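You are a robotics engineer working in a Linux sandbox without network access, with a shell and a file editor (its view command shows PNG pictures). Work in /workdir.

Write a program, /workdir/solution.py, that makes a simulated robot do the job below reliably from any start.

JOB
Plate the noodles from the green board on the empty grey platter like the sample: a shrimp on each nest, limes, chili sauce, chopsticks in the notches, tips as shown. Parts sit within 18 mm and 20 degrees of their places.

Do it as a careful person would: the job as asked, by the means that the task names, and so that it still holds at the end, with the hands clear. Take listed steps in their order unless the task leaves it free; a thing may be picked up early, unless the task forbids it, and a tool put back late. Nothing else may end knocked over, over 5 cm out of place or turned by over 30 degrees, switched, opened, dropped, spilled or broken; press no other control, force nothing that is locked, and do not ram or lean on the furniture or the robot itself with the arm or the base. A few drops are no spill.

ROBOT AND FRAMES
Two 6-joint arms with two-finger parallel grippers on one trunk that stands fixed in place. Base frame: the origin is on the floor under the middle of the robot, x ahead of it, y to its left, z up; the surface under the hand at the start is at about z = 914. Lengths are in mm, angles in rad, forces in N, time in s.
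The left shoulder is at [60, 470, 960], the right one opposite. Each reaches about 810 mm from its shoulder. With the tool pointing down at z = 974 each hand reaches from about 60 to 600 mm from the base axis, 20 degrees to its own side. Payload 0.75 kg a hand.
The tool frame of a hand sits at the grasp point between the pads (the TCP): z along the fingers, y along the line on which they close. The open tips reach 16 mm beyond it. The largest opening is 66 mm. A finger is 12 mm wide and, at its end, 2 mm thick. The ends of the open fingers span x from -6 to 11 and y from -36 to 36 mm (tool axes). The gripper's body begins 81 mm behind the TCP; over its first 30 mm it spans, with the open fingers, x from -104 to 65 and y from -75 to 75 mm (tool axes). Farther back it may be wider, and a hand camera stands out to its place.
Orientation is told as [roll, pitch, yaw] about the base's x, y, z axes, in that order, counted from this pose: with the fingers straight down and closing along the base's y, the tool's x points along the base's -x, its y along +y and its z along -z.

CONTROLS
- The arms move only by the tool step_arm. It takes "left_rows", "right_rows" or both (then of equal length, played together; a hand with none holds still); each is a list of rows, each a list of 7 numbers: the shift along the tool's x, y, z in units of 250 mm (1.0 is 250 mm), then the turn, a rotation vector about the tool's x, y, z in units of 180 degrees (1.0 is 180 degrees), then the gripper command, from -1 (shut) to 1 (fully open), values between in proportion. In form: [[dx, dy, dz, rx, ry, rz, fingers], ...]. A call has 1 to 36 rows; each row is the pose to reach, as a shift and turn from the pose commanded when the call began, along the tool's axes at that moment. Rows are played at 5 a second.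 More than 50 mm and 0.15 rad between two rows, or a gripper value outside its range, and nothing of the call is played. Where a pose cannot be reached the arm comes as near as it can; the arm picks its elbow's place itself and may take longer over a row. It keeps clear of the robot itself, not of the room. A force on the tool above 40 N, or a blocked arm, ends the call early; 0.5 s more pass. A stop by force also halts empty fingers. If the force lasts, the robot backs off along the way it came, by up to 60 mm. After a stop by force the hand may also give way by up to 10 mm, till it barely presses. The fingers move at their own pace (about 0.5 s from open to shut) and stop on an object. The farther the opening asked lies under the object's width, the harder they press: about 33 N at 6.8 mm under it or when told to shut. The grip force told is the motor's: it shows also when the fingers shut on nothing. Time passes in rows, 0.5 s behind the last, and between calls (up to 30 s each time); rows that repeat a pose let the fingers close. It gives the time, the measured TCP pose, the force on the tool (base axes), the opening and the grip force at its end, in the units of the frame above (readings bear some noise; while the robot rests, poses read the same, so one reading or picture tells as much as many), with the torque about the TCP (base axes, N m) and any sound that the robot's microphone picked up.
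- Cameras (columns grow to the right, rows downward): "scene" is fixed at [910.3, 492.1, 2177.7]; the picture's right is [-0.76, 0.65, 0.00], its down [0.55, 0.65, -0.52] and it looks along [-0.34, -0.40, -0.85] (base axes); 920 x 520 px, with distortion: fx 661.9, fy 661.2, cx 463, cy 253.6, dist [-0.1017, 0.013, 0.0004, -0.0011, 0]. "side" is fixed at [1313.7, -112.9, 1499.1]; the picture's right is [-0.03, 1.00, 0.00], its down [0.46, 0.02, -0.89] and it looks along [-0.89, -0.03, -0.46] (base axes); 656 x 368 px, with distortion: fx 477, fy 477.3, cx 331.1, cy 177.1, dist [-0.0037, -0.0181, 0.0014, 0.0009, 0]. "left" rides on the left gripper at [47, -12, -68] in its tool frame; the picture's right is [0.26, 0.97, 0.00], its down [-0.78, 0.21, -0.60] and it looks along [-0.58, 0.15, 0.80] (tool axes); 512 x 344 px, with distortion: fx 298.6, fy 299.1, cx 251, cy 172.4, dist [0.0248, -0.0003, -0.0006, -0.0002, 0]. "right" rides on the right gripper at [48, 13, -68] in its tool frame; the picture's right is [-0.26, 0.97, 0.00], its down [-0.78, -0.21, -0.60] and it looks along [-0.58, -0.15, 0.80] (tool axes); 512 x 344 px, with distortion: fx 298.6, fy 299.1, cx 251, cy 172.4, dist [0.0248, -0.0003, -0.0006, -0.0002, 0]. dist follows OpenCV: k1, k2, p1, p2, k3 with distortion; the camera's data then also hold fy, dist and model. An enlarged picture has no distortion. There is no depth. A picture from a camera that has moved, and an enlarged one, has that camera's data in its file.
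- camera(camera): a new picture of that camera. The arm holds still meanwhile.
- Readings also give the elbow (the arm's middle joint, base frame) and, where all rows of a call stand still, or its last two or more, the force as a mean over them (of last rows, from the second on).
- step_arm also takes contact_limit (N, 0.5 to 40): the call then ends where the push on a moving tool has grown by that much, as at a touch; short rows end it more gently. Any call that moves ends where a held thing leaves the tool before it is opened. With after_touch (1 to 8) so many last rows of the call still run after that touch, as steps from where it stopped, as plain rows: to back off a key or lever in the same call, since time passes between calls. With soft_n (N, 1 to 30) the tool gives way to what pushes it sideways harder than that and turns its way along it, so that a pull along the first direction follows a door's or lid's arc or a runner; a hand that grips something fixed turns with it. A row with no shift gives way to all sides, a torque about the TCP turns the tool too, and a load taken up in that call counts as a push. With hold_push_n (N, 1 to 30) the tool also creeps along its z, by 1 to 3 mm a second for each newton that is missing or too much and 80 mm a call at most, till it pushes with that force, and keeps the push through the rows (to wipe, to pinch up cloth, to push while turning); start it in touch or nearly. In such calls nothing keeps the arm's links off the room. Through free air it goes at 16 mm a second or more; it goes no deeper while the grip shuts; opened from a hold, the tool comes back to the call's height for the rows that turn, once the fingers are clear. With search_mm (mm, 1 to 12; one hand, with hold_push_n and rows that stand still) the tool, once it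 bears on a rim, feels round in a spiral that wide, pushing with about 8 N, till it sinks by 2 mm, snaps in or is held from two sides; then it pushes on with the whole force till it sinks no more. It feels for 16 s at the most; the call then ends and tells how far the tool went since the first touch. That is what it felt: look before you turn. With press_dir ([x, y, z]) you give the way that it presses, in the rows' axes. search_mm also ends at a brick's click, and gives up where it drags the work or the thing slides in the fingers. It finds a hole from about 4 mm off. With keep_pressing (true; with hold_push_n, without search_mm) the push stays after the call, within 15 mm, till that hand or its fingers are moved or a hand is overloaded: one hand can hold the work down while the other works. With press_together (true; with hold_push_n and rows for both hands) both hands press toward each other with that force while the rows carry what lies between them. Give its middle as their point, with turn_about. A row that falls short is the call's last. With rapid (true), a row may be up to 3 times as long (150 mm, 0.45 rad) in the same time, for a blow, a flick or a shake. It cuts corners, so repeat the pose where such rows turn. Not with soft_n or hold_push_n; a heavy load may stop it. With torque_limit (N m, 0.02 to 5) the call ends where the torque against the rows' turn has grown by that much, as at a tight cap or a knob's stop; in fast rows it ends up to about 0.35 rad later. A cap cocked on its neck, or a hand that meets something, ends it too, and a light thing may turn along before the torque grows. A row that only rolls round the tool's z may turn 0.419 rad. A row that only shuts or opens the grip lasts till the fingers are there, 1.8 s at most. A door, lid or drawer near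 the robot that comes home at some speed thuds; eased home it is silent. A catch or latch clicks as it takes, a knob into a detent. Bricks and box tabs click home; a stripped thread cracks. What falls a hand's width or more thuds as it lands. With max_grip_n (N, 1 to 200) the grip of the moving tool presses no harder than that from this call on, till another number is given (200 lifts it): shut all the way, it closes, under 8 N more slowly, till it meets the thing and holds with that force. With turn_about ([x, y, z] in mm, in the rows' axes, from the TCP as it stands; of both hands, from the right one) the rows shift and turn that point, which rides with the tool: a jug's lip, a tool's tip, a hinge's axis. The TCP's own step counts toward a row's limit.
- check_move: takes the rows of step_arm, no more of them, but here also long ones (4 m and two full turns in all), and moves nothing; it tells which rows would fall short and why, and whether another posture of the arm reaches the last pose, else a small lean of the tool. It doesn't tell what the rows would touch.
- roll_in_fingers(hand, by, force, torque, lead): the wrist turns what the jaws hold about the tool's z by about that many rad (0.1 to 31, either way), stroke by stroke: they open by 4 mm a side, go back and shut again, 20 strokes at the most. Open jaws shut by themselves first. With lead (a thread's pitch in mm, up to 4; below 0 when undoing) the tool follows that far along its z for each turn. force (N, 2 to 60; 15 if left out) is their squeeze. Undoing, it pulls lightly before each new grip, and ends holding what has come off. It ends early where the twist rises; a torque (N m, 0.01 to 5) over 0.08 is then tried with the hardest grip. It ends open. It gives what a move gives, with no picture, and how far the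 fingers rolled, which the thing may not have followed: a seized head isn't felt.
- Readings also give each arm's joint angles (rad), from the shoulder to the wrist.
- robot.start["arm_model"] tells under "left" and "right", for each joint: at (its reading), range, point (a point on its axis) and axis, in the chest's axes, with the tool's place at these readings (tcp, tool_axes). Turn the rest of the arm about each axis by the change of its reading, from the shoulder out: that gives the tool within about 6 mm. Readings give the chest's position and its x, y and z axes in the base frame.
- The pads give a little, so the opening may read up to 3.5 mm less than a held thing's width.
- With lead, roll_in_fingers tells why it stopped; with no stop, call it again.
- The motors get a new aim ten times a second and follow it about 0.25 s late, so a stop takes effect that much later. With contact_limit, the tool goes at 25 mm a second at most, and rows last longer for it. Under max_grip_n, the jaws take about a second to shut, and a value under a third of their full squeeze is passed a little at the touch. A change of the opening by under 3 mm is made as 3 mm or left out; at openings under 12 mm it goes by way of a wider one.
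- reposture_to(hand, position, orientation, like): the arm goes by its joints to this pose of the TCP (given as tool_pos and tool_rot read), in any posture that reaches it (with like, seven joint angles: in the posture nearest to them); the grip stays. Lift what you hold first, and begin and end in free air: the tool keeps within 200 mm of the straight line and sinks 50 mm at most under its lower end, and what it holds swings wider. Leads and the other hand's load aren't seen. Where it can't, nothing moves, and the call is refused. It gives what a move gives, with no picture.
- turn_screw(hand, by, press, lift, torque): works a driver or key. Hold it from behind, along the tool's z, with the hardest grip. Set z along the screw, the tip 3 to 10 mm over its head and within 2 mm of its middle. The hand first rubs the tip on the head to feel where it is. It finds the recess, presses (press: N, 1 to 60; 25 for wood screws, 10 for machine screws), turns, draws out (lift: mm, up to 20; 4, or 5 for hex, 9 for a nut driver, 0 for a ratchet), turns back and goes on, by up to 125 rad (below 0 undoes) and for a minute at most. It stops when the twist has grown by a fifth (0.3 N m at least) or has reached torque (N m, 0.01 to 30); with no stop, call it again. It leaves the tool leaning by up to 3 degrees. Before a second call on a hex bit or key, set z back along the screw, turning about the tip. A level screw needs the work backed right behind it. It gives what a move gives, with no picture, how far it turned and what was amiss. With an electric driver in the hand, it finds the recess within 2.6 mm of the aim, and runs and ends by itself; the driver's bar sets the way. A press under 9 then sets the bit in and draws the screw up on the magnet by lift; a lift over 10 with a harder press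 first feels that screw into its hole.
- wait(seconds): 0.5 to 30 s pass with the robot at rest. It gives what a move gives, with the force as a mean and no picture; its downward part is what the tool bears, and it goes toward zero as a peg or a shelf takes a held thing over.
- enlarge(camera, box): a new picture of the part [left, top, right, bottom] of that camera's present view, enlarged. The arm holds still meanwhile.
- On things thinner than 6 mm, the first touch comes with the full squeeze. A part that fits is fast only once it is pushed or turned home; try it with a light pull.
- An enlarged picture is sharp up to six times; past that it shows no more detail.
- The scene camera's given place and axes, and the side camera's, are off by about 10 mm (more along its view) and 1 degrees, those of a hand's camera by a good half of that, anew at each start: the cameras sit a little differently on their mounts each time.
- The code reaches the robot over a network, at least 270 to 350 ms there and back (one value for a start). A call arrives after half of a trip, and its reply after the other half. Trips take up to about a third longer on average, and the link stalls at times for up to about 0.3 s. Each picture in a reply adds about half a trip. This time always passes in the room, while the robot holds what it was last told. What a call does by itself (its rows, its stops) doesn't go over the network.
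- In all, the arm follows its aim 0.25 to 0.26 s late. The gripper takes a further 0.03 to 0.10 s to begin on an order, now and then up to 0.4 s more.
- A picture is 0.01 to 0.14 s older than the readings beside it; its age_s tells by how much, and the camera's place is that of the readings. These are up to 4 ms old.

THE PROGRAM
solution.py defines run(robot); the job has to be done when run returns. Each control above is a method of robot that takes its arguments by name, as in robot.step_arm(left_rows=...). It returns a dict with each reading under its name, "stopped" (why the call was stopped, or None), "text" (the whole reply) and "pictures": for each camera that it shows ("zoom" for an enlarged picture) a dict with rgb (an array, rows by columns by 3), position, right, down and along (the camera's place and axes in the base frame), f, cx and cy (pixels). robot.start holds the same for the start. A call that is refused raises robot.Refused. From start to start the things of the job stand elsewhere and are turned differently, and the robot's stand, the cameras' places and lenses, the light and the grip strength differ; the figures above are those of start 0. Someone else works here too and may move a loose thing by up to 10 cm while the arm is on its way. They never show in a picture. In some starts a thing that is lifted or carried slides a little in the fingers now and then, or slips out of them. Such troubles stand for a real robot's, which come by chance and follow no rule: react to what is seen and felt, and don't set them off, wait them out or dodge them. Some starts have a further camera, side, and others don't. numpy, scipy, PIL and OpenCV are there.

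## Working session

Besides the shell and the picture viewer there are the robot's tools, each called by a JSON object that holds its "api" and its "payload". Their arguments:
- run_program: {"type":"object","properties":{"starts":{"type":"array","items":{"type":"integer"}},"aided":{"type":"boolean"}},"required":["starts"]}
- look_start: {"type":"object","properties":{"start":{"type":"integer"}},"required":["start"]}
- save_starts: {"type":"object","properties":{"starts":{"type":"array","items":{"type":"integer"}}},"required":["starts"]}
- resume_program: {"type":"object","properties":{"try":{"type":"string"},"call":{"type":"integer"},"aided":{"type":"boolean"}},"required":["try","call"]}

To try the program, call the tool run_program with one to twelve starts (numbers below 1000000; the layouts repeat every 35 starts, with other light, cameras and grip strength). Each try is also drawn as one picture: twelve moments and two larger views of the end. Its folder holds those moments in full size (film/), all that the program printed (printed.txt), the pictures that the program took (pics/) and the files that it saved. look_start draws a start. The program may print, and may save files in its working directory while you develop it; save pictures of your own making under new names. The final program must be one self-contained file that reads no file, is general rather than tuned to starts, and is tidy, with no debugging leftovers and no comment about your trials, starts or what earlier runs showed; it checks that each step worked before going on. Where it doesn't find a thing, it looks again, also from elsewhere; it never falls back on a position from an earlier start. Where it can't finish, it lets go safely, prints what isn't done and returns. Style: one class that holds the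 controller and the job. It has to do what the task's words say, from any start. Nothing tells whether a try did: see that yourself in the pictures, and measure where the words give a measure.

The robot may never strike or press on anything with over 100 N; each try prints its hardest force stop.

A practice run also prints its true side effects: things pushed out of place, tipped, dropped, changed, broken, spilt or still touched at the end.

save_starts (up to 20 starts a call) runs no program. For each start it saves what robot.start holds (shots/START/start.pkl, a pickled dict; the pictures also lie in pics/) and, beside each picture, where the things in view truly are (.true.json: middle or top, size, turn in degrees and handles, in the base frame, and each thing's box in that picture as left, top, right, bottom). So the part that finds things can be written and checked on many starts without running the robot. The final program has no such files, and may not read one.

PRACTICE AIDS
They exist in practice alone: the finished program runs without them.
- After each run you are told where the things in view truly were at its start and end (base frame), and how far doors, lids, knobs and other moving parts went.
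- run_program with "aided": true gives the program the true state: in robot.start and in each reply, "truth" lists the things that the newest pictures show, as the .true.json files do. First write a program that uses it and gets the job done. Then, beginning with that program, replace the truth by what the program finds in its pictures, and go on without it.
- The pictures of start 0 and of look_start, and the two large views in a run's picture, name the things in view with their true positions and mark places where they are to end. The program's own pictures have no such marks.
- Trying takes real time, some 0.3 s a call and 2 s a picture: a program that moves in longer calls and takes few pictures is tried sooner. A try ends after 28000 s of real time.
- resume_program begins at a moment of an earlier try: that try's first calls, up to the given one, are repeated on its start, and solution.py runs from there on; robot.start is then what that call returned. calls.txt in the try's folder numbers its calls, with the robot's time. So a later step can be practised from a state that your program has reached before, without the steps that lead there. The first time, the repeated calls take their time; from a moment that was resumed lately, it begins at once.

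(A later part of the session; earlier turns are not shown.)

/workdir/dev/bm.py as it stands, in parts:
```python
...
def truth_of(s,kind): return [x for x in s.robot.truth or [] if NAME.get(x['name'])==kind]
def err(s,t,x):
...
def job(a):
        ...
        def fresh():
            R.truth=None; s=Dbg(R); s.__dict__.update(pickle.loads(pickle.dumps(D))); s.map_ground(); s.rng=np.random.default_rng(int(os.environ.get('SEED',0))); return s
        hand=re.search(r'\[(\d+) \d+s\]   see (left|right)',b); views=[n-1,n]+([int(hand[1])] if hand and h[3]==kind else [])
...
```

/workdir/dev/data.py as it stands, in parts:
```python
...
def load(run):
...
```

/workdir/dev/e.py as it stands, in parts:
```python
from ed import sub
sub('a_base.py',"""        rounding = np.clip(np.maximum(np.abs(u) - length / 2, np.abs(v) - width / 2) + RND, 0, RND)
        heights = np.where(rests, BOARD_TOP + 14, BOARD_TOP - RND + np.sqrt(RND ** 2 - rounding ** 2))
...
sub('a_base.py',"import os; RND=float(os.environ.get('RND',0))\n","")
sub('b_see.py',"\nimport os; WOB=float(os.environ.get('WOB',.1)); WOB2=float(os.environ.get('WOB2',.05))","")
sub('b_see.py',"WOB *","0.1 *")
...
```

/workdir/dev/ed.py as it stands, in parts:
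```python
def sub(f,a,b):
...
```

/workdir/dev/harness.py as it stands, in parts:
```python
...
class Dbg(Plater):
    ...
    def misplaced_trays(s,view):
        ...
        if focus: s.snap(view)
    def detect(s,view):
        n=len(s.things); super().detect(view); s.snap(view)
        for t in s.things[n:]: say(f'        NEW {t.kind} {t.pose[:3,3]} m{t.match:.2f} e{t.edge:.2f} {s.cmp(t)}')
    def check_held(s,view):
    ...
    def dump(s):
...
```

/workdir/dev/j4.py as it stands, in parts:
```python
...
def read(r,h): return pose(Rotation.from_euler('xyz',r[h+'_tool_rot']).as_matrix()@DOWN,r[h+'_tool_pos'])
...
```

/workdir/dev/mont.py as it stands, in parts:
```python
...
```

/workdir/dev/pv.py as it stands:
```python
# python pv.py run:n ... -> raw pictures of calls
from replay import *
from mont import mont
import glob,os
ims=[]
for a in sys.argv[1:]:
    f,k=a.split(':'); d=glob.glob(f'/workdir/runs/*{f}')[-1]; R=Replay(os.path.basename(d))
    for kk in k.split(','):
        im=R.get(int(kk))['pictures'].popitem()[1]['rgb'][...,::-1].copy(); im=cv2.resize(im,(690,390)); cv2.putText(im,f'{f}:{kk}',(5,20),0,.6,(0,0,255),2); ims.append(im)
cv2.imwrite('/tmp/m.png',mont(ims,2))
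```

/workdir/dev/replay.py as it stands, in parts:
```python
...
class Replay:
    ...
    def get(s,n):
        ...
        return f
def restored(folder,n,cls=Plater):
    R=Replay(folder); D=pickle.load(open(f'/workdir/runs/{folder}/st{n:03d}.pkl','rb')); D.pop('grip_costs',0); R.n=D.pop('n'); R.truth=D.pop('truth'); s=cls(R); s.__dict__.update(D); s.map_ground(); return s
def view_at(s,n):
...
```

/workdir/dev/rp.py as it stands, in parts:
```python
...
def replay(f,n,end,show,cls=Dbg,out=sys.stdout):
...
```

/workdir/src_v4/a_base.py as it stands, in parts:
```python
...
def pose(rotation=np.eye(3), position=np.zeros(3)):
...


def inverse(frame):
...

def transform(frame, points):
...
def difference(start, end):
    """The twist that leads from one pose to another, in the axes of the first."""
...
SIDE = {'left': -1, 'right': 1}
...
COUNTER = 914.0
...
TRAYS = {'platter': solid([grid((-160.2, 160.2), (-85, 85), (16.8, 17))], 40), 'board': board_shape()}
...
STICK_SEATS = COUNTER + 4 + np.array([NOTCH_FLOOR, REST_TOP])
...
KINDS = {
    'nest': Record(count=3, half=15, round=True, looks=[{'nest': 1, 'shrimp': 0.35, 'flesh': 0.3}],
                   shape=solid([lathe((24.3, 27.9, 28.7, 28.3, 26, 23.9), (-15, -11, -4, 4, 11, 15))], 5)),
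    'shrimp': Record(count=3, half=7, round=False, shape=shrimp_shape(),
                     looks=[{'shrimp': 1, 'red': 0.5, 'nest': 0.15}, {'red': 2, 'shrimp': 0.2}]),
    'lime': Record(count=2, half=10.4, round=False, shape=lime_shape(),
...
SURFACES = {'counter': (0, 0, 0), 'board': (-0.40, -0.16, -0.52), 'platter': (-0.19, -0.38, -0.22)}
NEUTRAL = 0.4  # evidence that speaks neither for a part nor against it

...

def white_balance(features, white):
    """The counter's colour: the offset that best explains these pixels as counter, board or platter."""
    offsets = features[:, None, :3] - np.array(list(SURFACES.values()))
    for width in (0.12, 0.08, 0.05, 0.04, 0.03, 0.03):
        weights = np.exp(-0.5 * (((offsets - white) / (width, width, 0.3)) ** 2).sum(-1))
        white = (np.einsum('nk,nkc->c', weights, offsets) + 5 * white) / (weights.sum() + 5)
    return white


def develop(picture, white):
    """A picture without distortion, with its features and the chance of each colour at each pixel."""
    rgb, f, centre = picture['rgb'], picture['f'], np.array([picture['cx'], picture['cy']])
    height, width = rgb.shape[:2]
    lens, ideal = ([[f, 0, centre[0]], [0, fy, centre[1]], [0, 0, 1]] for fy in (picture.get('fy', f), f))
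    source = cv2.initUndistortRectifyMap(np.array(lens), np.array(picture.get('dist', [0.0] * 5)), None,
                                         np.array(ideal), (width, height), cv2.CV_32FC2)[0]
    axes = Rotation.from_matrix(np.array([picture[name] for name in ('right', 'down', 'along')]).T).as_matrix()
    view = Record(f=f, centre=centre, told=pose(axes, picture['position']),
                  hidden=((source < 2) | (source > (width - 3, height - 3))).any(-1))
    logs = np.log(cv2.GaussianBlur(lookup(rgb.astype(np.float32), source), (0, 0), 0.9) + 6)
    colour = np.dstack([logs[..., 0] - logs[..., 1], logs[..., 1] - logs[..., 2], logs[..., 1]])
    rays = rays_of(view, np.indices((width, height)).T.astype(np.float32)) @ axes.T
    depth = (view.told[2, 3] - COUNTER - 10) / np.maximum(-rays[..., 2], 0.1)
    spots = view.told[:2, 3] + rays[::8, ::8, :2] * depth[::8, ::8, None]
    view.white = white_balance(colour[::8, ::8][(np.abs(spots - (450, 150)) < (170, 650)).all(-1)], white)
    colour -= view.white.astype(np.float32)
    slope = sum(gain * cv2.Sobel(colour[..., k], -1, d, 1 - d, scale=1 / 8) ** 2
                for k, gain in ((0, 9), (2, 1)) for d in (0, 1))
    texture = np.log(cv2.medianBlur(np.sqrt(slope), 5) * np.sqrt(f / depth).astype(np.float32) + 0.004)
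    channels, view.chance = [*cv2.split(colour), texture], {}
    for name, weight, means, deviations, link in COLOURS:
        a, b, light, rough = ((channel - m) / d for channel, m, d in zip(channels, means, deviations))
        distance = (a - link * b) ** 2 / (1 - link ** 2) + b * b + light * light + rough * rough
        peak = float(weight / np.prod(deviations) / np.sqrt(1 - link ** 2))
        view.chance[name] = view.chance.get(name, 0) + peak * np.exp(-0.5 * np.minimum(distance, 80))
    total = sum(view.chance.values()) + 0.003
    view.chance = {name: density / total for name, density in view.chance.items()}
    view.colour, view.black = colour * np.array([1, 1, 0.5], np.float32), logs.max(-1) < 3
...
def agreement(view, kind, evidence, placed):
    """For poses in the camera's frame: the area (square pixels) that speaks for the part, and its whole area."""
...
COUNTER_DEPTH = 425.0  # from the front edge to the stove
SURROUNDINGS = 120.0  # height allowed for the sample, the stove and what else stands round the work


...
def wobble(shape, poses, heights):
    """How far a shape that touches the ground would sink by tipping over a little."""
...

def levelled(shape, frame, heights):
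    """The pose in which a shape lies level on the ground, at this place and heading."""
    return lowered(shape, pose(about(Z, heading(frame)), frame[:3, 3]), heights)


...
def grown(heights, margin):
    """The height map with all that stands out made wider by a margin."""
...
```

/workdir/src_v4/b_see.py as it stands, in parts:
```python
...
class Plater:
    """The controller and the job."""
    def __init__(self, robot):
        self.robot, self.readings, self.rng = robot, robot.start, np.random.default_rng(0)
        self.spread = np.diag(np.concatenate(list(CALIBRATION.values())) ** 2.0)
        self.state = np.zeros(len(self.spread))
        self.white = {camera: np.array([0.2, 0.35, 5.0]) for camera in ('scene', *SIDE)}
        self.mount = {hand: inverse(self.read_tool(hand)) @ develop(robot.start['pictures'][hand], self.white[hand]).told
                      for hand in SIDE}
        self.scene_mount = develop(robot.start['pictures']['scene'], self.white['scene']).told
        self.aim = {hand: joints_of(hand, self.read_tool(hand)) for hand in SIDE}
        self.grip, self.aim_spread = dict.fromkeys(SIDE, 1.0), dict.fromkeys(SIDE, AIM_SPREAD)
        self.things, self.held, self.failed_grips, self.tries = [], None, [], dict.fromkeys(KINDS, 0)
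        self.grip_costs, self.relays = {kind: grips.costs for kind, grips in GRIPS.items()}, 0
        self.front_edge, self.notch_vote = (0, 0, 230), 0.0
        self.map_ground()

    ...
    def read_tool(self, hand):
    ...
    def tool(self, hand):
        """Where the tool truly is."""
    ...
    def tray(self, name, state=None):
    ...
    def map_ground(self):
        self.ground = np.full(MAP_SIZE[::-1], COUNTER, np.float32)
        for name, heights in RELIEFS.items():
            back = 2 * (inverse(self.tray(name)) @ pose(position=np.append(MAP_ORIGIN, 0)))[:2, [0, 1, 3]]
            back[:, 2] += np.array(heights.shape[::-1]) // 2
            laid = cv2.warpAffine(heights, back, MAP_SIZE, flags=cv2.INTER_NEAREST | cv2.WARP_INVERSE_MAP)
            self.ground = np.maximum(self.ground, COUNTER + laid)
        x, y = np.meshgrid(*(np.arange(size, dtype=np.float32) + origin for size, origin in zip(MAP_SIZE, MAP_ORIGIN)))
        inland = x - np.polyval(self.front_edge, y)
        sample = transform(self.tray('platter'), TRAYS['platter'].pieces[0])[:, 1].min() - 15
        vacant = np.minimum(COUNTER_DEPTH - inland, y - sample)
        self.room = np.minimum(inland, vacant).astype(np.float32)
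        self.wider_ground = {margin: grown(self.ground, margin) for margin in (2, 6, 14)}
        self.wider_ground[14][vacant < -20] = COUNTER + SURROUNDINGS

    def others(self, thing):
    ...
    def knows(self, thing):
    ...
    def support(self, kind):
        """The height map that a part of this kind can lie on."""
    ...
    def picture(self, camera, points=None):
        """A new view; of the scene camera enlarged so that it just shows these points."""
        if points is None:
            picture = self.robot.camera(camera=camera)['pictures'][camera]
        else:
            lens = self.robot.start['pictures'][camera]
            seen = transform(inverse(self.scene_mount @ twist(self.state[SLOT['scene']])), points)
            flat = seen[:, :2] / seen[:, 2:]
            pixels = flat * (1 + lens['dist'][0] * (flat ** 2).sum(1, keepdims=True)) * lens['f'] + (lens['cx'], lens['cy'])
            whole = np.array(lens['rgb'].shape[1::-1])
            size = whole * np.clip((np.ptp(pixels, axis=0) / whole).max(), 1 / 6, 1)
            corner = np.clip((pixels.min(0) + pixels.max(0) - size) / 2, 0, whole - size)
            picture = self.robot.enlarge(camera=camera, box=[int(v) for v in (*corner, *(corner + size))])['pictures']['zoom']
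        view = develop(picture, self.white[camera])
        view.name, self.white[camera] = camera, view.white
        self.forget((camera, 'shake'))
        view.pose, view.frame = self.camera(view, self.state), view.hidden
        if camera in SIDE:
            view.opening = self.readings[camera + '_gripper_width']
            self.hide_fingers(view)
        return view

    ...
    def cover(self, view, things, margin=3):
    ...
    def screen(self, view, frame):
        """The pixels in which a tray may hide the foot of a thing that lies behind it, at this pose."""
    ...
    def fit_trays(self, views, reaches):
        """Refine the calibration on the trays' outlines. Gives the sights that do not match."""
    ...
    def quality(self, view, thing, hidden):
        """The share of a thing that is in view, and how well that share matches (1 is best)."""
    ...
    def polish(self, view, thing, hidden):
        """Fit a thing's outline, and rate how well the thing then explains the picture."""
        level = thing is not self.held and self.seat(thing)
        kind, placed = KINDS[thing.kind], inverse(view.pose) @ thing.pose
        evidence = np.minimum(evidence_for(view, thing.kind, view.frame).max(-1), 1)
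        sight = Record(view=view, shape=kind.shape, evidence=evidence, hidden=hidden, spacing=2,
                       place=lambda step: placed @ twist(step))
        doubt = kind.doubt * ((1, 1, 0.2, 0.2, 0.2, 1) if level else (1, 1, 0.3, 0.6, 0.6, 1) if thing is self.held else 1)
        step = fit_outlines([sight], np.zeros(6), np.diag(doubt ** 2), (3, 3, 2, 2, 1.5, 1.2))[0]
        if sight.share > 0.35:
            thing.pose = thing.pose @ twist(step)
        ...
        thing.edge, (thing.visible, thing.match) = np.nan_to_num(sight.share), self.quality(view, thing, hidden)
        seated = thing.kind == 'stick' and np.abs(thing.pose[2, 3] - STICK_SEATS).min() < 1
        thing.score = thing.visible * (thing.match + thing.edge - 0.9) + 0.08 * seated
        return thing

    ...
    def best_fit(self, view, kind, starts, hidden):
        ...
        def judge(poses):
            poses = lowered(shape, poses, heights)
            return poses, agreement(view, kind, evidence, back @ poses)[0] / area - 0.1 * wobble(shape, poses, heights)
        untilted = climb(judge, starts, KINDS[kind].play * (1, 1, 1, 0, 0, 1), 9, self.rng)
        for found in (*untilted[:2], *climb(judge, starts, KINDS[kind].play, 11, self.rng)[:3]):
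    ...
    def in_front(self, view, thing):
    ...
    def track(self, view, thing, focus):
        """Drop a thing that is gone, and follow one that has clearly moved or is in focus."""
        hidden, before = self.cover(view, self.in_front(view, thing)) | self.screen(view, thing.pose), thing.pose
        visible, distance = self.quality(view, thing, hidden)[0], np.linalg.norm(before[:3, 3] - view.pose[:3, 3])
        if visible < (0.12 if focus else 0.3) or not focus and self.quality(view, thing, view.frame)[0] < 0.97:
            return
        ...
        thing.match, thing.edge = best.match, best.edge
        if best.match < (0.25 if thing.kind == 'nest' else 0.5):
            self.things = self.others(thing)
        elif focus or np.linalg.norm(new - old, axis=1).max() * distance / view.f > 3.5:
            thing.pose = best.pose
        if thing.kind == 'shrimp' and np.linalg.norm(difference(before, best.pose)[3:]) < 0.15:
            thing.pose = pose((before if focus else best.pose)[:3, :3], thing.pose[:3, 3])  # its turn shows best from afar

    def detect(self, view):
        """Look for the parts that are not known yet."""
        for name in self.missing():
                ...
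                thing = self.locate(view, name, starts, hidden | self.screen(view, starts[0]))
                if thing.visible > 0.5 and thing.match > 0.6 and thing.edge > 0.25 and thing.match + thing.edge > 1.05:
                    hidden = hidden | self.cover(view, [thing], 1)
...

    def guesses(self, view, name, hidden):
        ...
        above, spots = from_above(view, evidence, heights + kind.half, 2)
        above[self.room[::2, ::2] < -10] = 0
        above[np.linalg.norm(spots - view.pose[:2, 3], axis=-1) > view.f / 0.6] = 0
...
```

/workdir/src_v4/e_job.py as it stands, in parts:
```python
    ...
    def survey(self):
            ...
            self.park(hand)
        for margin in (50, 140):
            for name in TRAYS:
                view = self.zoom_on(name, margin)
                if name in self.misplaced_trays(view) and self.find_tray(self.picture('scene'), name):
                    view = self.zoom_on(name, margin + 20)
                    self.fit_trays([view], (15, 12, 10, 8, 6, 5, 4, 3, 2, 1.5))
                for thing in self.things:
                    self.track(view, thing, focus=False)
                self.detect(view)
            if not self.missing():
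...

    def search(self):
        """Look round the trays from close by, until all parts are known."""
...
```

```bash
cd /workdir/dev; export OMP_NUM_THREADS=1; python - <<'E'
from ed import sub
sub('a_base.py','''def white_balance(features, white):
    """The counter's colour: the offset that best explains these pixels as counter, board or platter."""
    offsets = features[:, None, :3] - np.array(list(SURFACES.values()))
    for width in (0.12, 0.08, 0.05, 0.04, 0.03, 0.03):
        weights = np.exp(-0.5 * (((offsets - white) / (width, width, 0.3)) ** 2).sum(-1))
        white = (np.einsum('nk,nkc->c', weights, offsets) + 5 * white) / (weights.sum() + 5)
    return white


def develop(picture, white):
''','''def white_balance(features, earlier):
    """The counter's colour: the offset that best explains these pixels as counter, board or platter.

    A camera keeps its cast, so after a few pictures it is sought only close to the earlier ones.
    """
    offsets = features[:, None] - np.array(list(SURFACES.values()))
    white = usual = np.median(earlier, 0) if earlier else np.array([0.2, 0.35, 5.0])
    for width in (0.12, 0.08, 0.05, 0.04, 0.03, 0.03) if len(earlier) < 5 else (0.02, 0.02, 0.02):
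        weights = np.exp(-0.5 * (((offsets - white) / (width, width, 0.3)) ** 2).sum(-1))
        white = (np.einsum('nk,nkc->c', weights, offsets) + 10 * usual) / (weights.sum() + 10)
    return white


def camera_pose(picture):
    axes = np.array([picture[name] for name in ('right', 'down', 'along')]).T
    return pose(Rotation.from_matrix(axes).as_matrix(), picture['position'])


def develop(picture, whites):
''')
sub('a_base.py','''    axes = Rotation.from_matrix(np.array([picture[name] for name in ('right', 'down', 'along')]).T).as_matrix()
    view = Record(f=f, centre=centre, told=pose(axes, picture['position']),
''','''    view = Record(f=f, centre=centre, told=camera_pose(picture),
''')
sub('a_base.py','''.T.astype(np.float32)) @ axes.T
    depth = (view.told[2, 3] - COUNTER - 10) / np.maximum(-rays[..., 2], 0.1)
    spots = view.told[:2, 3] + rays[::8, ::8, :2] * depth[::8, ::8, None]
    view.white = white_balance(colour[::8, ::8][(np.abs(spots - (450, 150)) < (170, 650)).all(-1)], white)
''','''.T.astype(np.float32)) @ view.told[:3, :3].T
    above = view.told[2, 3] - COUNTER - 10
    spots = view.told[:2, 3] + above * rays[::8, ::8, :2] / np.maximum(-rays[::8, ::8, 2:], 1e-3)
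    view.white = white_balance(colour[::8, ::8][(np.abs(spots - (450, 150)) < (170, 650)).all(-1)], whites)
''')
sub('a_base.py','''    texture = np.log(cv2.medianBlur(np.sqrt(slope), 5) * np.sqrt(f / depth).astype(np.float32) + 0.004)
''','''    scale = f / above * np.maximum(-rays[..., 2], CLIP)
    texture = np.log(cv2.medianBlur(np.sqrt(slope), 5) * np.sqrt(scale).astype(np.float32) + 0.004)
''')
sub('a_base.py','''NEUTRAL = 0.4 ''','''import os; CLIP = float(os.environ.get('CLIP', 0.6))
NEUTRAL = 0.4 ''')
sub('b_see.py','''        self.white = {camera: np.array([0.2, 0.35, 5.0]) for camera in ('scene', *SIDE)}
        self.mount = {hand: inverse(self.read_tool(hand)) @ develop(robot.start['pictures'][hand], self.white[hand]).told
                      for hand in SIDE}
        self.scene_mount = develop(robot.start['pictures']['scene'], self.white['scene']).told
''','''        self.whites = {camera: [] for camera in ('scene', *SIDE)}
        self.mount = {hand: inverse(self.read_tool(hand)) @ camera_pose(robot.start['pictures'][hand]) for hand in SIDE}
        self.scene_mount = camera_pose(robot.start['pictures']['scene'])
''')
sub('b_see.py','''        view = develop(picture, self.white[camera])
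        view.name, self.white[camera] = camera, view.white
''','''        view = develop(picture, self.whites[camera])
        view.name = camera
        self.whites[camera].append(view.white)
''')
sub('/workdir/dev/replay.py',"s.__dict__.update(D); s.map_ground(); return s","s.__dict__.update(D); fix(s,folder); s.map_ground(); return s")
sub('/workdir/dev/replay.py',"def restored(","""def fix(s,folder):
    if hasattr(s,'white'):
        import glob; W=pickle.load(open(min(glob.glob(f'/workdir/runs/{folder}/st*.pkl')),'rb'))['white']; s.whites={c:[w]*7 for c,w in W.items()}
def restored(""")
sub('/workdir/dev/bm.py',"s.__dict__.update(pickle.loads(pickle.dumps(D))); s.map_ground()","s.__dict__.update(pickle.loads(pickle.dumps(D))); fix(s,f); s.map_ground()")
E
bash mk.sh
cat > hb.py <<'E'
# raw hand-view measurements: python hb.py kind out.pkl runs...
from bm import *
def job(a):
    d,kind=a; f=os.path.basename(d); T=open(d+'/dbg.txt').read(); out=[]; R=Replay(f)
    B=re.split(r'\n(?=\[\d+ \d+s\] MOVE )',T)[1:]
    for b in B:
        h=b.split('\n')[0].split(); n=int(h[0][1:])
        if h[3]!=kind or h[5]=='shove' or (f[-3:]=='286' and n>260): continue
        D=pickle.load(open(f'{d}/st{n:03d}.pkl','rb')); D.pop('n'); D.pop('truth'); R.truth=None; s=Dbg(R); s.__dict__.update(D); fix(s,f); s.map_ground(); hand=h[4]
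        p=np.array(re.search(r'\[ *([-\d.]+) +([-\d.]+) +([-\d.]+) *\] lean',b).groups(),float); t=min((t for t in s.things if t.kind==kind),key=lambda t:np.linalg.norm(t.pose[:3,3]-p))
        phase='look'; ih=None
        for k in range(n+1,len(R.L)):
            name,a,r=R.L[k]
            if name=='enlarge': break
            if name=='step_arm':
                s.readings=r; w=r[hand+'_gripper_width']
                if 'max_grip_n' in a: ih=inverse(s.tool(hand))@t.pose; ih[1,3]=t.pose[1,3]*0+ih[1,3]; w0=w; phase='held'; s.things=s.others(t); s.held=t
                elif phase=='held' and abs(w-w0)>5:
                    if w<w0: break
                    phase='after'; s.held=None; t.pose=levelled(KINDS[kind].shape,s.tool(hand)@ih,s.support(kind)); s.things.append(t)
                continue
            if a['camera']!=hand: break
            v=view_at(s,k); s.tt={x['name']:np.array(x['centre'],float) for x in R.start['truth']+R.truth}; X=truth_of(s,kind)
            if phase=='held': t.in_hand=ih; t.pose=s.tool(hand)@ih
            else: s.fit_trays([v],(4,3,2,1.5))
            if not X: continue
            x=min(X,key=lambda x:np.linalg.norm(err(s,t,x)[:3])); e0=err(s,t,x); before=t.pose
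            C=[]; P=s.polish; s.polish=lambda *a:(C.append(P(*a)),C[-1])[1]
            if phase=='held': Plater.check_held(s,v); best=t
            else:
                hidden=s.cover(v,s.in_front(v,t))|s.screen(v,t.pose); m0=s.quality(v,t,hidden); Plater.track(s,v,t,True); best=max(C,key=lambda c:c.score+.03*(c is C[0])) if C else None
            s.polish=P
            if best: out.append(dict(run=f[-3:],k=k,phase=phase,e0=e0,e1=err(s,best,x),m=best.match,e=best.edge,vis=best.visible,m0=None if phase=='held' else m0[1],ground=t.pose[2,3]-KINDS[kind].half-COUNTER,cam=np.degrees(np.arccos(-v.pose[2,2]))))
            t.pose=before
            if not s.knows(t) and phase!='held': s.things.append(t)
    return out
if __name__=='__main__':
    ds=sorted(sum([glob.glob(f'/workdir/runs/{a}*') for a in sys.argv[3:]],[]))
    pickle.dump(sum(Pool(2).map(job,[(d,sys.argv[1]) for d in ds if d[-3:]!='264'],1),[]),open(sys.argv[2],'wb'))
E
time (CLIP=0.1 python hb.py shrimp /tmp/h1.pkl 024 025; python hb.py shrimp /tmp/h6.pkl 024 025)
cat > hs.py <<'E'
import pickle,sys,numpy as np
np.set_printoptions(linewidth=200,suppress=True,precision=1)
rms=lambda a: np.sqrt(np.mean(np.square(a)))
for f in sys.argv[1:]:
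    O=pickle.load(open(f,'rb')); print(f,len(O))
    A=[o for o in O if np.linalg.norm(o['e0'][:3])>25]; print(' absent m',np.round(sorted(o['m'] for o in A),2)[-6:]*100,'m0',np.round(sorted(o['m0'] or 0 for o in A),2)[-4:]*100)
    O=[o for o in O if np.linalg.norm(o['e0'][:3])<=25]
    for ph in('look','held','after'):
        Q=[o for o in O if o['phase']==ph]; print(' ',ph,len(Q),'lowest m',np.sort([o['m'] for o in Q])[:6]*100,'m0',np.sort([o['m0'] or 0 for o in Q])[:4]*100)
        for lo,hi in((0,.3),(.3,.5),(.5,.65),(.65,.8),(.8,2)):
            q=[o for o in Q if lo<=o['e']<hi]
            if q: print(f'    edge {lo}-{hi} n{len(q):3d}',*[f"{n}: xy {rms([np.linalg.norm(o[n][:2]) for o in q]):.1f} z {rms([o[n][2] for o in q]):.1f} yaw {rms([o[n][3] for o in q]):.1f} tilt {rms([o[n][4] for o in q]):.1f} |" for n in('e0','e1')])
E
python hs.py /tmp/h1.pkl /tmp/h6.pkl
```

```text
/tmp/h1.pkl 298
 absent m [-23. -21. -13. -13.  52.  52.] m0 [-51. -38. -31.  -2.]
  look 103 lowest m [27.4 46.  54.8 55.1 64.9 66.7] m0 [27.9 35.9 38.  38.9]
    edge 0-0.3 n  1 e0: xy 3.2 z 0.4 yaw 0.5 tilt 41.0 | e1: xy 6.3 z 1.1 yaw 1.3 tilt 41.0 |
    edge 0.3-0.5 n 13 e0: xy 1.4 z 1.0 yaw 2.6 tilt 15.5 | e1: xy 4.1 z 0.6 yaw 15.1 tilt 14.7 |
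    edge 0.5-0.65 n 20 e0: xy 1.6 z 0.9 yaw 4.9 tilt 9.4 | e1: xy 1.5 z 0.8 yaw 4.6 tilt 1.3 |
    edge 0.65-0.8 n 17 e0: xy 1.3 z 0.6 yaw 2.0 tilt 0.9 | e1: xy 1.3 z 0.6 yaw 2.1 tilt 1.8 |
    edge 0.8-2 n 52 e0: xy 1.8 z 0.6 yaw 3.4 tilt 1.2 | e1: xy 1.9 z 0.6 yaw 1.0 tilt 1.2 |
  held 91 lowest m [28.6 41.6 42.3 45.6 46.7 46.9] m0 [0 0 0 0]
    edge 0-0.3 n  7 e0: xy 2.4 z 1.6 yaw 2.3 tilt 12.8 | e1: xy 2.1 z 1.4 yaw 2.4 tilt 5.5 |
    edge 0.3-0.5 n 40 e0: xy 2.3 z 1.2 yaw 3.1 tilt 4.5 | e1: xy 2.3 z 1.2 yaw 2.9 tilt 4.0 |
    edge 0.5-0.65 n 34 e0: xy 2.6 z 1.0 yaw 1.7 tilt 0.5 | e1: xy 2.1 z 0.9 yaw 1.7 tilt 1.6 |
    edge 0.65-0.8 n 10 e0: xy 2.7 z 1.2 yaw 6.0 tilt 2.6 | e1: xy 2.6 z 1.1 yaw 4.5 tilt 2.6 |
  after 89 lowest m [31.5 40.2 41.1 43.3 44.2 52.5] m0 [ 8.9 30.3 33.8 34.3]
    edge 0.3-0.5 n 11 e0: xy 3.8 z 0.6 yaw 2.7 tilt 0.0 | e1: xy 2.4 z 0.6 yaw 6.0 tilt 0.0 |
    edge 0.5-0.65 n 33 e0: xy 3.0 z 0.6 yaw 3.0 tilt 0.0 | e1: xy 1.9 z 0.6 yaw 4.7 tilt 0.0 |
    edge 0.65-0.8 n 35 e0: xy 3.1 z 0.6 yaw 4.2 tilt 0.0 | e1: xy 1.6 z 0.6 yaw 2.0 tilt 1.0 |
    edge 0.8-2 n 10 e0: xy 3.4 z 0.6 yaw 4.3 tilt 0.0 | e1: xy 1.2 z 0.6 yaw 1.1 tilt 0.0 |
/tmp/h6.pkl 298
 absent m [-23. -21. -13. -13.  52.  52.] m0 [-51. -38. -31.  -2.]
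  look 103 lowest m [27.4 46.  54.8 55.1 64.9 68.2] m0 [27.9 35.9 38.  38.9]
    edge 0-0.3 n  2 e0: xy 2.4 z 0.5 yaw 2.4 tilt 29.0 | e1: xy 4.6 z 0.9 yaw 2.5 tilt 29.0 |
    edge 0.3-0.5 n 12 e0: xy 1.5 z 1.1 yaw 2.5 tilt 16.1 | e1: xy 4.2 z 0.6 yaw 15.5 tilt 15.3 |
    edge 0.5-0.65 n 20 e0: xy 1.6 z 0.9 yaw 4.9 tilt 9.4 | e1: xy 1.4 z 0.8 yaw 4.7 tilt 1.3 |
    edge 0.65-0.8 n 17 e0: xy 1.3 z 0.6 yaw 2.0 tilt 0.9 | e1: xy 1.3 z 0.6 yaw 2.1 tilt 1.8 |
    edge 0.8-2 n 52 e0: xy 1.8 z 0.6 yaw 3.4 tilt 1.2 | e1: xy 1.9 z 0.6 yaw 1.0 tilt 1.2 |
  held 91 lowest m [41.6 42.3 45.  53.5 54.6 57.3] m0 [0 0 0 0]
    edge 0-0.3 n  8 e0: xy 2.3 z 1.5 yaw 3.1 tilt 12.0 | e1: xy 2.3 z 1.6 yaw 2.9 tilt 12.1 |
    edge 0.3-0.5 n 40 e0: xy 2.4 z 1.2 yaw 2.9 tilt 4.5 | e1: xy 2.2 z 1.2 yaw 2.9 tilt 3.8 |
    edge 0.5-0.65 n 33 e0: xy 2.6 z 1.0 yaw 1.7 tilt 0.5 | e1: xy 2.1 z 0.9 yaw 1.7 tilt 1.7 |
    edge 0.65-0.8 n 10 e0: xy 2.7 z 1.2 yaw 6.0 tilt 2.6 | e1: xy 2.6 z 1.1 yaw 4.5 tilt 2.6 |
  after 89 lowest m [40.2 43.3 44.2 47.8 49.8 52.5] m0 [14.1 34.3 39.3 39.4]
    edge 0.3-0.5 n 12 e0: xy 3.8 z 0.6 yaw 3.5 tilt 0.0 | e1: xy 2.4 z 0.6 yaw 6.8 tilt 0.0 |
    edge 0.5-0.65 n 32 e0: xy 3.0 z 0.6 yaw 2.7 tilt 0.0 | e1: xy 2.0 z 0.6 yaw 4.8 tilt 0.0 |
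    edge 0.65-0.8 n 35 e0: xy 3.1 z 0.6 yaw 4.2 tilt 0.0 | e1: xy 1.6 z 0.6 yaw 2.0 tilt 1.0 |
    edge 0.8-2 n 10 e0: xy 3.4 z 0.6 yaw 4.3 tilt 0.0 | e1: xy 1.2 z 0.6 yaw 1.1 tilt 0.0 |
real	1m34.651s
user	2m42.743s
sys	0m3.658s
```

```bash
cd /workdir/dev; export OMP_NUM_THREADS=1; for k in lime nest stick; do python hb.py $k /tmp/h$k.pkl 024 025; done; python hs.py /tmp/hlime.pkl /tmp/hnest.pkl /tmp/hstick.pkl | grep -v "^$"
```

```text
/tmp/hlime.pkl 215
 absent m [] m0 []
  look 84 lowest m [66.  67.  67.1 71.9 72.5 73.4] m0 [-15.7  -7.2  23.6  42.3]
    edge 0.5-0.65 n  2 e0: xy 9.2 z 5.4 yaw 126.1 tilt 41.3 | e1: xy 0.9 z 1.2 yaw 1.3 tilt 0.5 |
    edge 0.65-0.8 n  2 e0: xy 1.4 z 0.4 yaw 0.3 tilt 0.0 | e1: xy 1.2 z 0.3 yaw 2.3 tilt 0.7 |
    edge 0.8-2 n 80 e0: xy 2.7 z 1.9 yaw 19.7 tilt 15.6 | e1: xy 1.3 z 0.5 yaw 1.3 tilt 2.5 |
  held 65 lowest m [25.9 27.1 57.2 63.2 64.6 65.9] m0 [0 0 0 0]
    edge 0-0.3 n  3 e0: xy 4.5 z 9.8 yaw 3.4 tilt 42.3 | e1: xy 4.7 z 9.2 yaw 3.5 tilt 45.0 |
    edge 0.5-0.65 n  9 e0: xy 3.1 z 3.0 yaw 1.3 tilt 6.1 | e1: xy 2.2 z 2.2 yaw 1.5 tilt 4.8 |
    edge 0.65-0.8 n 24 e0: xy 2.5 z 1.5 yaw 2.1 tilt 12.2 | e1: xy 2.1 z 1.4 yaw 2.1 tilt 6.9 |
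    edge 0.8-2 n 29 e0: xy 2.6 z 1.0 yaw 2.0 tilt 0.7 | e1: xy 2.0 z 0.9 yaw 2.1 tilt 1.0 |
  after 66 lowest m [67.1 72.1 74.1 74.4 75.3 75.8] m0 [-26.4 -17.8  -9.6   5. ]
    edge 0.5-0.65 n  2 e0: xy 2.4 z 0.4 yaw 3.7 tilt 0.0 | e1: xy 2.7 z 0.4 yaw 8.5 tilt 0.0 |
    edge 0.65-0.8 n  2 e0: xy 7.8 z 1.8 yaw 125.4 tilt 7.8 | e1: xy 7.1 z 0.4 yaw 119.1 tilt 2.9 |
    edge 0.8-2 n 62 e0: xy 3.4 z 1.5 yaw 2.1 tilt 2.4 | e1: xy 1.2 z 0.4 yaw 1.9 tilt 1.6 |
/tmp/hnest.pkl 293
 absent m [-61. -61. -47. -36.] m0 [-67. -66. -65. -60.]
  look 97 lowest m [73.  73.6 74.9 77.1 78.1 78.4] m0 [72.6 74.5 75.1 75.4]
    edge 0.5-0.65 n  2 e0: xy 1.4 z 0.0 yaw 0.0 tilt 0.0 | e1: xy 1.1 z 0.0 yaw 0.0 tilt 0.0 |
    edge 0.65-0.8 n 10 e0: xy 1.0 z 0.5 yaw 0.0 tilt 0.9 | e1: xy 1.4 z 0.6 yaw 0.0 tilt 0.4 |
    edge 0.8-2 n 85 e0: xy 1.2 z 0.4 yaw 0.0 tilt 1.4 | e1: xy 1.5 z 1.1 yaw 0.0 tilt 1.3 |
  held 102 lowest m [53.9 66.2 68.7 69.1 69.4 69.4] m0 [0 0 0 0]
    edge 0-0.3 n  3 e0: xy 1.4 z 9.0 yaw 0.0 tilt 0.5 | e1: xy 1.6 z 8.4 yaw 0.0 tilt 0.5 |
    edge 0.3-0.5 n 11 e0: xy 2.0 z 2.3 yaw 0.0 tilt 0.2 | e1: xy 1.8 z 1.9 yaw 0.0 tilt 1.9 |
    edge 0.5-0.65 n 20 e0: xy 1.9 z 1.4 yaw 0.0 tilt 1.1 | e1: xy 1.7 z 1.2 yaw 0.0 tilt 1.6 |
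    edge 0.65-0.8 n 33 e0: xy 1.6 z 1.8 yaw 0.0 tilt 0.8 | e1: xy 1.4 z 1.1 yaw 0.0 tilt 1.0 |
    edge 0.8-2 n 35 e0: xy 1.4 z 1.3 yaw 0.0 tilt 1.8 | e1: xy 1.1 z 1.2 yaw 0.0 tilt 1.7 |
  after 90 lowest m [44.3 68.5 73.5 73.9 74.9 75. ] m0 [40.6 62.3 67.1 68.8]
    edge 0.3-0.5 n  1 e0: xy 0.5 z 0.0 yaw 0.0 tilt 0.0 | e1: xy 1.2 z 0.0 yaw 0.0 tilt 0.0 |
    edge 0.5-0.65 n  5 e0: xy 2.3 z 0.0 yaw 0.0 tilt 0.0 | e1: xy 1.1 z 0.0 yaw 0.0 tilt 0.0 |
    edge 0.65-0.8 n 10 e0: xy 1.6 z 0.9 yaw 0.0 tilt 2.5 | e1: xy 1.1 z 0.9 yaw 0.0 tilt 2.5 |
    edge 0.8-2 n 74 e0: xy 1.9 z 0.4 yaw 0.0 tilt 0.0 | e1: xy 1.2 z 0.4 yaw 0.0 tilt 0.6 |
/tmp/hstick.pkl 155
 absent m [-67.] m0 [-67.]
  look 52 lowest m [63.4 66.1 68.5 72.7 74.7 74.8] m0 [54.4 63.2 66.9 68.4]
    edge 0-0.3 n  8 e0: xy 1.5 z 0.0 yaw 0.3 tilt 0.0 | e1: xy 2.0 z 2.1 yaw 0.8 tilt 1.1 |
    edge 0.5-0.65 n  3 e0: xy 1.1 z 0.0 yaw 0.3 tilt 0.0 | e1: xy 1.3 z 0.0 yaw 0.4 tilt 0.0 |
    edge 0.65-0.8 n  2 e0: xy 1.4 z 0.0 yaw 0.7 tilt 0.0 | e1: xy 1.6 z 0.0 yaw 0.5 tilt 0.0 |
    edge 0.8-2 n 39 e0: xy 1.4 z 0.7 yaw 0.4 tilt 0.4 | e1: xy 1.5 z 0.0 yaw 0.3 tilt 0.0 |
  held 51 lowest m [63.4 66.1 68.5 72.7 74.7 74.8] m0 [0 0 0 0]
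    edge 0-0.3 n  8 e0: xy 2.8 z 1.3 yaw 0.8 tilt 0.3 | e1: xy 2.8 z 1.6 yaw 0.8 tilt 0.3 |
    edge 0.5-0.65 n  3 e0: xy 3.5 z 1.8 yaw 0.6 tilt 0.3 | e1: xy 3.2 z 1.5 yaw 0.6 tilt 0.2 |
    edge 0.65-0.8 n  2 e0: xy 3.5 z 0.7 yaw 0.5 tilt 0.1 | e1: xy 2.9 z 0.1 yaw 0.5 tilt 0.1 |
    edge 0.8-2 n 38 e0: xy 1.9 z 1.6 yaw 0.5 tilt 1.0 | e1: xy 2.1 z 1.3 yaw 0.5 tilt 1.0 |
  after 51 lowest m [58.9 59.3 67.5 67.8 70.1 74. ] m0 [39.2 41.2 45.8 48.7]
    edge 0.3-0.5 n  6 e0: xy 0.9 z 0.0 yaw 0.5 tilt 0.0 | e1: xy 1.0 z 0.0 yaw 0.3 tilt 0.0 |
    edge 0.5-0.65 n  6 e0: xy 1.4 z 0.0 yaw 0.4 tilt 0.0 | e1: xy 1.4 z 0.0 yaw 0.6 tilt 0.0 |
    edge 0.65-0.8 n  7 e0: xy 3.5 z 3.3 yaw nan tilt 0.0 | e1: xy 3.4 z 1.7 yaw nan tilt 0.0 |
    edge 0.8-2 n 32 e0: xy 2.6 z 2.2 yaw nan tilt 0.0 | e1: xy 2.5 z 0.6 yaw nan tilt 0.1 |
```

```bash
cd /workdir/dev; cat > nw.py <<'E'
import sys,re,glob,numpy as np
O={}
for d in sorted(sum([glob.glob(f'/workdir/runs/{a}*') for a in sys.argv[1:]],[])):
    for l in open(d+'/dbg.txt'):
        m=re.search(r'NEW (\w+) \[(.*?)\] m(\S+) e(\S+) err \[(.*?)\] yaw (\S+) tilt (\d+)/(\d+)',l)
        if m:
            e=np.linalg.norm(np.array(m[5].split(),float)); O.setdefault((m[1],e<25),[]).append((float(m[3])+float(m[4]),float(m[3]),float(m[4]),int(m[7]),d[-3:],m[2]))
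for k,v in sorted(O.items()):
    v.sort(); print(k,len(v)); 
    for x in (v[:5] if k[1] else v[::-1][:5]): print('    ',x[1:])
E
python nw.py 024 025
```

```text
('dish', np.True_) 20
     (0.78, 0.75, 0, '311', '494.9 -16.2 925. ')
     (0.83, 0.74, 0, '298', '337.7 209.5 935. ')
     (0.89, 0.77, 21, '299', '365.6  88.6 931. ')
     (0.86, 0.85, 17, '286', '389.7  63.2 929.5')
     (0.87, 0.84, 24, '286', '387.1  72.3 931.8')
('lime', np.True_) 76
     (0.74, 0.54, 51, '263', '571.9 178.3 929.6')
     (0.73, 0.64, 53, '263', '347.2 113.5 929.7')
     (0.76, 0.61, 61, '263', '348.6 111.5 929.5')
     (0.94, 0.58, 20, '269', '308.1 276.9 931.2')
     (0.71, 0.91, 0, '286', '420.7  30.  924.4')
('nest', np.True_) 57
     (0.83, 0.59, 16, '261', '451.1 485.7 935.6')
     (0.82, 0.71, 0, '261', '473.6  57.9 929. ')
     (0.82, 0.8, 16, '286', '357.1 282.  935.5')
     (0.89, 0.74, 16, '274', '510.6 377.6 935. ')
     (0.88, 0.82, 0, '259', '570.2 280.6 939. ')
('shrimp', np.False_) 18
     (0.77, 0.54, 42, '298', ' 446.3 -254.8  930.5')
     (0.76, 0.54, 38, '298', ' 423.  -258.7  924.6')
     (0.75, 0.5, 38, '298', ' 448.6 -258.3  927.7')
     (0.69, 0.55, 46, '311', ' 493.1 -393.5  925.3')
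     (0.71, 0.52, 45, '311', ' 545.1 -392.9  924.2')
('shrimp', np.True_) 92
     (0.66, 0.5, 0, '311', ' 369.9 -246.7  957.6')
     (0.61, 0.63, 68, '286', ' 668.3 -125.8  937.4')
     (0.66, 0.59, 0, '311', ' 370.2 -249.1  957.6')
     (0.7, 0.55, 0, '311', ' 433.3 -204.1  957.6')
     (0.86, 0.49, 28, '286', '629.4 408.6 926.9')
('stick', np.True_) 35
     (0.94, 0.79, 0, '298', '361.5 400.6 942. ')
     (0.92, 0.97, 0, '261', '399.9 332.1 942. ')
     (0.91, 0.99, 0, '288', '383.9 235.4 942. ')
     (0.92, 0.99, 0, '288', '348.1 230.9 942. ')
     (0.93, 0.98, 0, '261', '363.9 330.5 942. ')
```

```bash
cd /workdir/dev; export OMP_NUM_THREADS=1; python - <<'E'
import json,numpy as np
o=[]
for s in range(35):
    T={}
    for c in('scene','side','left','right'):
        try:
            for t in json.load(open(f'/workdir/shots/{s}/pics/000_{c}.true.json'))['things']: T[t['name']]=t
        except FileNotFoundError: pass
    if 'sample dish' in T and 'oblong platter' in T:
        a,p=T['sample dish'],T['oblong platter']
        def ext(t):
            y=np.radians(t['yaw']); return abs(t['size'][0]/2*np.sin(y))+abs(t['size'][1]/2*np.cos(y))
        o.append((s,round(p['centre'][1]-ext(p)-a['centre'][1]-ext(a)),p['yaw'],a['centre'][0]-p['centre'][0]))
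        sz=a
print(sz); print(o); print(set(T))
E
python pv.py 025_start299:424,438 025_start299:395,414 2>&1 | tail -1; grep -n "enlarge\|camera" ../runs/025_start299/calls.txt | tail -12 | cut -c1-60
```

```text
{'name': 'sample dish', 'centre': [444.0, -368.0, 966.0], 'size': [340.0, 235.0, 105.0], 'yaw': -89.0, 'tilt': 0, 'foot_top_z': [914.0, 1019.0], 'box': [-14, 115, 215, 327]}
[(3, 29, -77.0, 61.0), (6, 63, -166.0, -70.0), (7, 94, -7.0, 41.0), (10, 52, -6.0, 64.0), (11, 142, 5.0, -13.0), (12, 19, 21.0, -30.0), (33, 59, -170.0, -23.0)]
{'jumbo shrimp', 'oblong platter', 'chili sauce dish', 'noodle nest', 'garnish board', 'red chopstick', 'lime wedge'}
KeyError: 'popitem(): dictionary is empty'
403:403 1037.0 s enlarge
404:404 1040.7 s enlarge
406:406 1049.2 s camera
413:413 1065.3 s camera
418:418 1072.2 s camera
420:420 1080.1 s enlarge
421:421 1083.8 s enlarge
423:423 1092.8 s camera
431:431 1108.1 s camera
437:437 1117.0 s camera
439:439 1123.6 s enlarge
440:440 1127.5 s enlarge
```

```bash
cd /workdir/dev; export OMP_NUM_THREADS=1; python - <<'E'
from ed import sub
sub('a_base.py','''import os; CLIP = float(os.environ.get('CLIP', 0.6))
''','')
sub('a_base.py','np.maximum(-rays[..., 2], CLIP)','np.maximum(-rays[..., 2], 0.6)')
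sub('a_base.py','''SURROUNDINGS = 120.0  # height allowed for the sample, the stove and what else stands round the work
''','''STOVE_TOP = 120.0  # height allowed for the stove and what stands on it
SAMPLE_PROFILE = (14, 16, 44, 46), (0, 65, 65, 105)  # the sample may stand this far right of the platter, this high
''')
sub('b_see.py','''        sample = transform(self.tray('platter'), TRAYS['platter'].pieces[0])[:, 1].min() - 15
        vacant = np.minimum(COUNTER_DEPTH - inland, y - sample)
        self.room = np.minimum(inland, vacant).astype(np.float32)
        self.wider_ground = {margin: grown(self.ground, margin) for margin in (2, 6, 14)}
        self.wider_ground[14][vacant < -20] = COUNTER + SURROUNDINGS
''','''        beside = transform(self.tray('platter'), TRAYS['platter'].pieces[0])[:, 1].min() - y
        self.room = np.minimum.reduce([inland, COUNTER_DEPTH - inland, 15 - beside]).astype(np.float32)
        heights = np.maximum(self.ground, COUNTER + np.interp(beside, *SAMPLE_PROFILE)).astype(np.float32)
        self.wider_ground = {margin: grown(heights, margin) for margin in (2, 6, 14)}
        self.wider_ground[14][inland > COUNTER_DEPTH + 20] = COUNTER + STOVE_TOP
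''')
sub('b_see.py','''above[self.room[::2, ::2] < -10] = 0''','''above[self.room[::2, ::2] < 8] = 0''')
sub('b_see.py','''        visible, distance = self.quality(view, thing, hidden)[0], np.linalg.norm(before[:3, 3] - view.pose[:3, 3])
''','''        (visible, match), distance = self.quality(view, thing, hidden), np.linalg.norm(before[:3, 3] - view.pose[:3, 3])
''')
sub('b_see.py','''        if best.match < (0.25 if thing.kind == 'nest' else 0.5):
            self.things = self.others(thing)
        elif focus or np.linalg.norm(new - old, axis=1).max() * distance / view.f > 3.5:
            thing.pose = best.pose
        if thing.kind == 'shrimp' and np.linalg.norm(difference(before, best.pose)[3:]) < 0.15:
            thing.pose = pose((before if focus else best.pose)[:3, :3], thing.pose[:3, 3])  # its turn shows best from afar
''','''        if best.match < (0.25 if thing.kind == 'nest' else 0.5) or focus and best.edge < 0.5:
            if match < 0.1 or not focus:
                self.things = self.others(thing)
        elif focus or np.linalg.norm(new - old, axis=1).max() * distance / view.f > 3.5:
            thing.pose = best.pose
        if thing.kind == 'shrimp' and np.linalg.norm(difference(before, best.pose)[3:]) < 0.15:
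            surer = before if focus and best.edge < 0.8 else best.pose  # its turn shows best from afar
            thing.pose = pose(surer[:3, :3], thing.pose[:3, 3])
''')
sub('b_see.py','''    def detect(self, view):
        """Look for the parts that are not known yet."""''','''    def detect(self, view, least):
        """Look for the parts that are not known yet. Colour and outline together have to match at least this well."""''')
sub('b_see.py','thing.match + thing.edge > 1.05:','thing.match + thing.edge > least:')
sub('e_job.py','''        for margin in (50, 140):
''','''        for margin, least in ((50, 1.4), (60, 1.05), (140, 1.05)):
''')
sub('e_job.py','''                    self.track(view, thing, focus=False)
                self.detect(view)''','''                    self.track(view, thing, focus=False)
                self.detect(view, least)''')
sub('e_job.py','''                    self.misplaced_trays(view)
                    self.detect(view)''','''                    self.misplaced_trays(view)
                    self.detect(view, 1.05)''')
# sticks: seats count in the search, too
sub('b_see.py','''        seated = thing.kind == 'stick' and np.abs(thing.pose[2, 3] - STICK_SEATS).min() < 1
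        thing.score = thing.visible * (thing.match + thing.edge - 0.9) + 0.08 * seated
''','''        thing.score = thing.visible * (thing.match + thing.edge - 0.9) + 0.1 * seated(thing.kind, thing.pose)
''')
sub('b_see.py','''            return poses, agreement(view, kind, evidence, back @ poses)[0] / area - 0.1 * wobble(shape, poses, heights)
''','''            steady = seated(kind, poses) - wobble(shape, poses, heights)
            return poses, agreement(view, kind, evidence, back @ poses)[0] / area + 0.1 * steady
''')
sub('a_base.py','''def levelled(shape''','''def seated(kind, poses):
    """Whether a part is a chopstick at the height of the notches or of the rests."""
    return (kind == 'stick') & (np.abs(poses[..., 2, 3, None] - STICK_SEATS).min(-1) < 1)


def levelled(shape''')
sub('/workdir/dev/harness.py','''def detect(s,view):
        n=len(s.things); super().detect(view)''','''def detect(s,view,least=1.05):
        n=len(s.things); super().detect(view,least)''')
E
bash mk.sh; (python k1.py $(seq 0 2 34) > /tmp/k1a.txt 2>&1 &) ; python k1.py $(seq 1 2 33) > /tmp/k1b.txt 2>&1; sleep 20; cat /tmp/k1a.txt /tmp/k1b.txt | sort -n | sed 's/li[LR]>\?[0-6]\[[^]]*\] \?//g' | cut -c1-170
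```

```text
0 11 18 30s liL>7[17,16,w23] liL>7[40,40,w52] 
import 1.2986581325531006 {'nest': 52, 'dish': 52, 'lime': 372, 'shrimp': 416, 'stick': 936}
import 1.3304333686828613 {'nest': 52, 'dish': 52, 'lime': 372, 'shrimp': 416, 'stick': 936}
1 11 19 31s liL8[48,48,w52] liL~9[-12. -21.]t0 
2 11 19 25s liL>22[41,41,w22] 
3 11 16 26s liL8[2,7,w52] stL>7[24,24] stL>6[24,24]
4 11 21 40s liR>12[33,47,w52] 
5 11 20 45s liL>10[32,40,w23] liL~10[-6. 24.]t0 stL6[48,49] stL6[48,49]
6 11 19 25s neL>7[0,0] shL>10[0,0,w44] shR8[40,46,w43] shL>6[0,0,w44] liL>11[16,16,w52] liR9[49,49,w22] 
7 11 12 20s stL9[32,43] stL8[40,44]
8 no truth
9 11 20 31s liL~11[-60.   0.]t32 
10 11 15 23s 
11 11 19 35s liL~13[-18. -30.]t32 liL~14[-11. -11.]t32 liR~13[-25.   0.]t32 stL>6[8,8]
12 11 13 23s stL6[48,51] stL6[48,49]
13 11 17 23s stL>6[0,0]
14 11 19 30s neL>6[0,0] shL>10[0,0,w44] shR7[40,46,w43] shL>6[0,0,w44] liL>10[8,8,w52] liR9[41,41,w22] 
15 11 19 37s 
16 no truth
17 11 19 28s 
18 11 17 29s liL~7[ -6. -24.]t0 liL~9[-30.  52.]t16 stL>6[0,0] stL>6[0,0]
19 no truth
20 11 20 31s stL>6[0,0]
21 11 19 30s 
22 11 19 23s 
23 11 20 32s liL~20[18. 30.]t32 liL>7[40,40,w52] 
24 11 18 26s shL>7[8,8,w44] liL>8[18,18,w22] liL>7[6,16,w23] 
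25 11 19 27s shL>6[8,8,w44] 
26 11 15 17s neL>7[0,0] shL>13[0,0,w44] shR10[32,44,w43] shL6[48,48,w44] 
27 11 17 22s stL6[48,49] stL6[48,49]
28 11 17 23s 
29 11 20 29s liR>7[40,40,w52] liL~9[-18. -30.]t0 stL>6[0,0]
30 11 15 15s stL>7[0,0] stL>6[0,0]
31 11 22 32s shL>6[14,48,w44] liL~10[18. 30.]t16 
32 no truth
33 11 14 17s shL>7[8,8,w44] 
34 11 22 32s liL~12[12. 22.]t32 liL>7[40,40,w52] 
```

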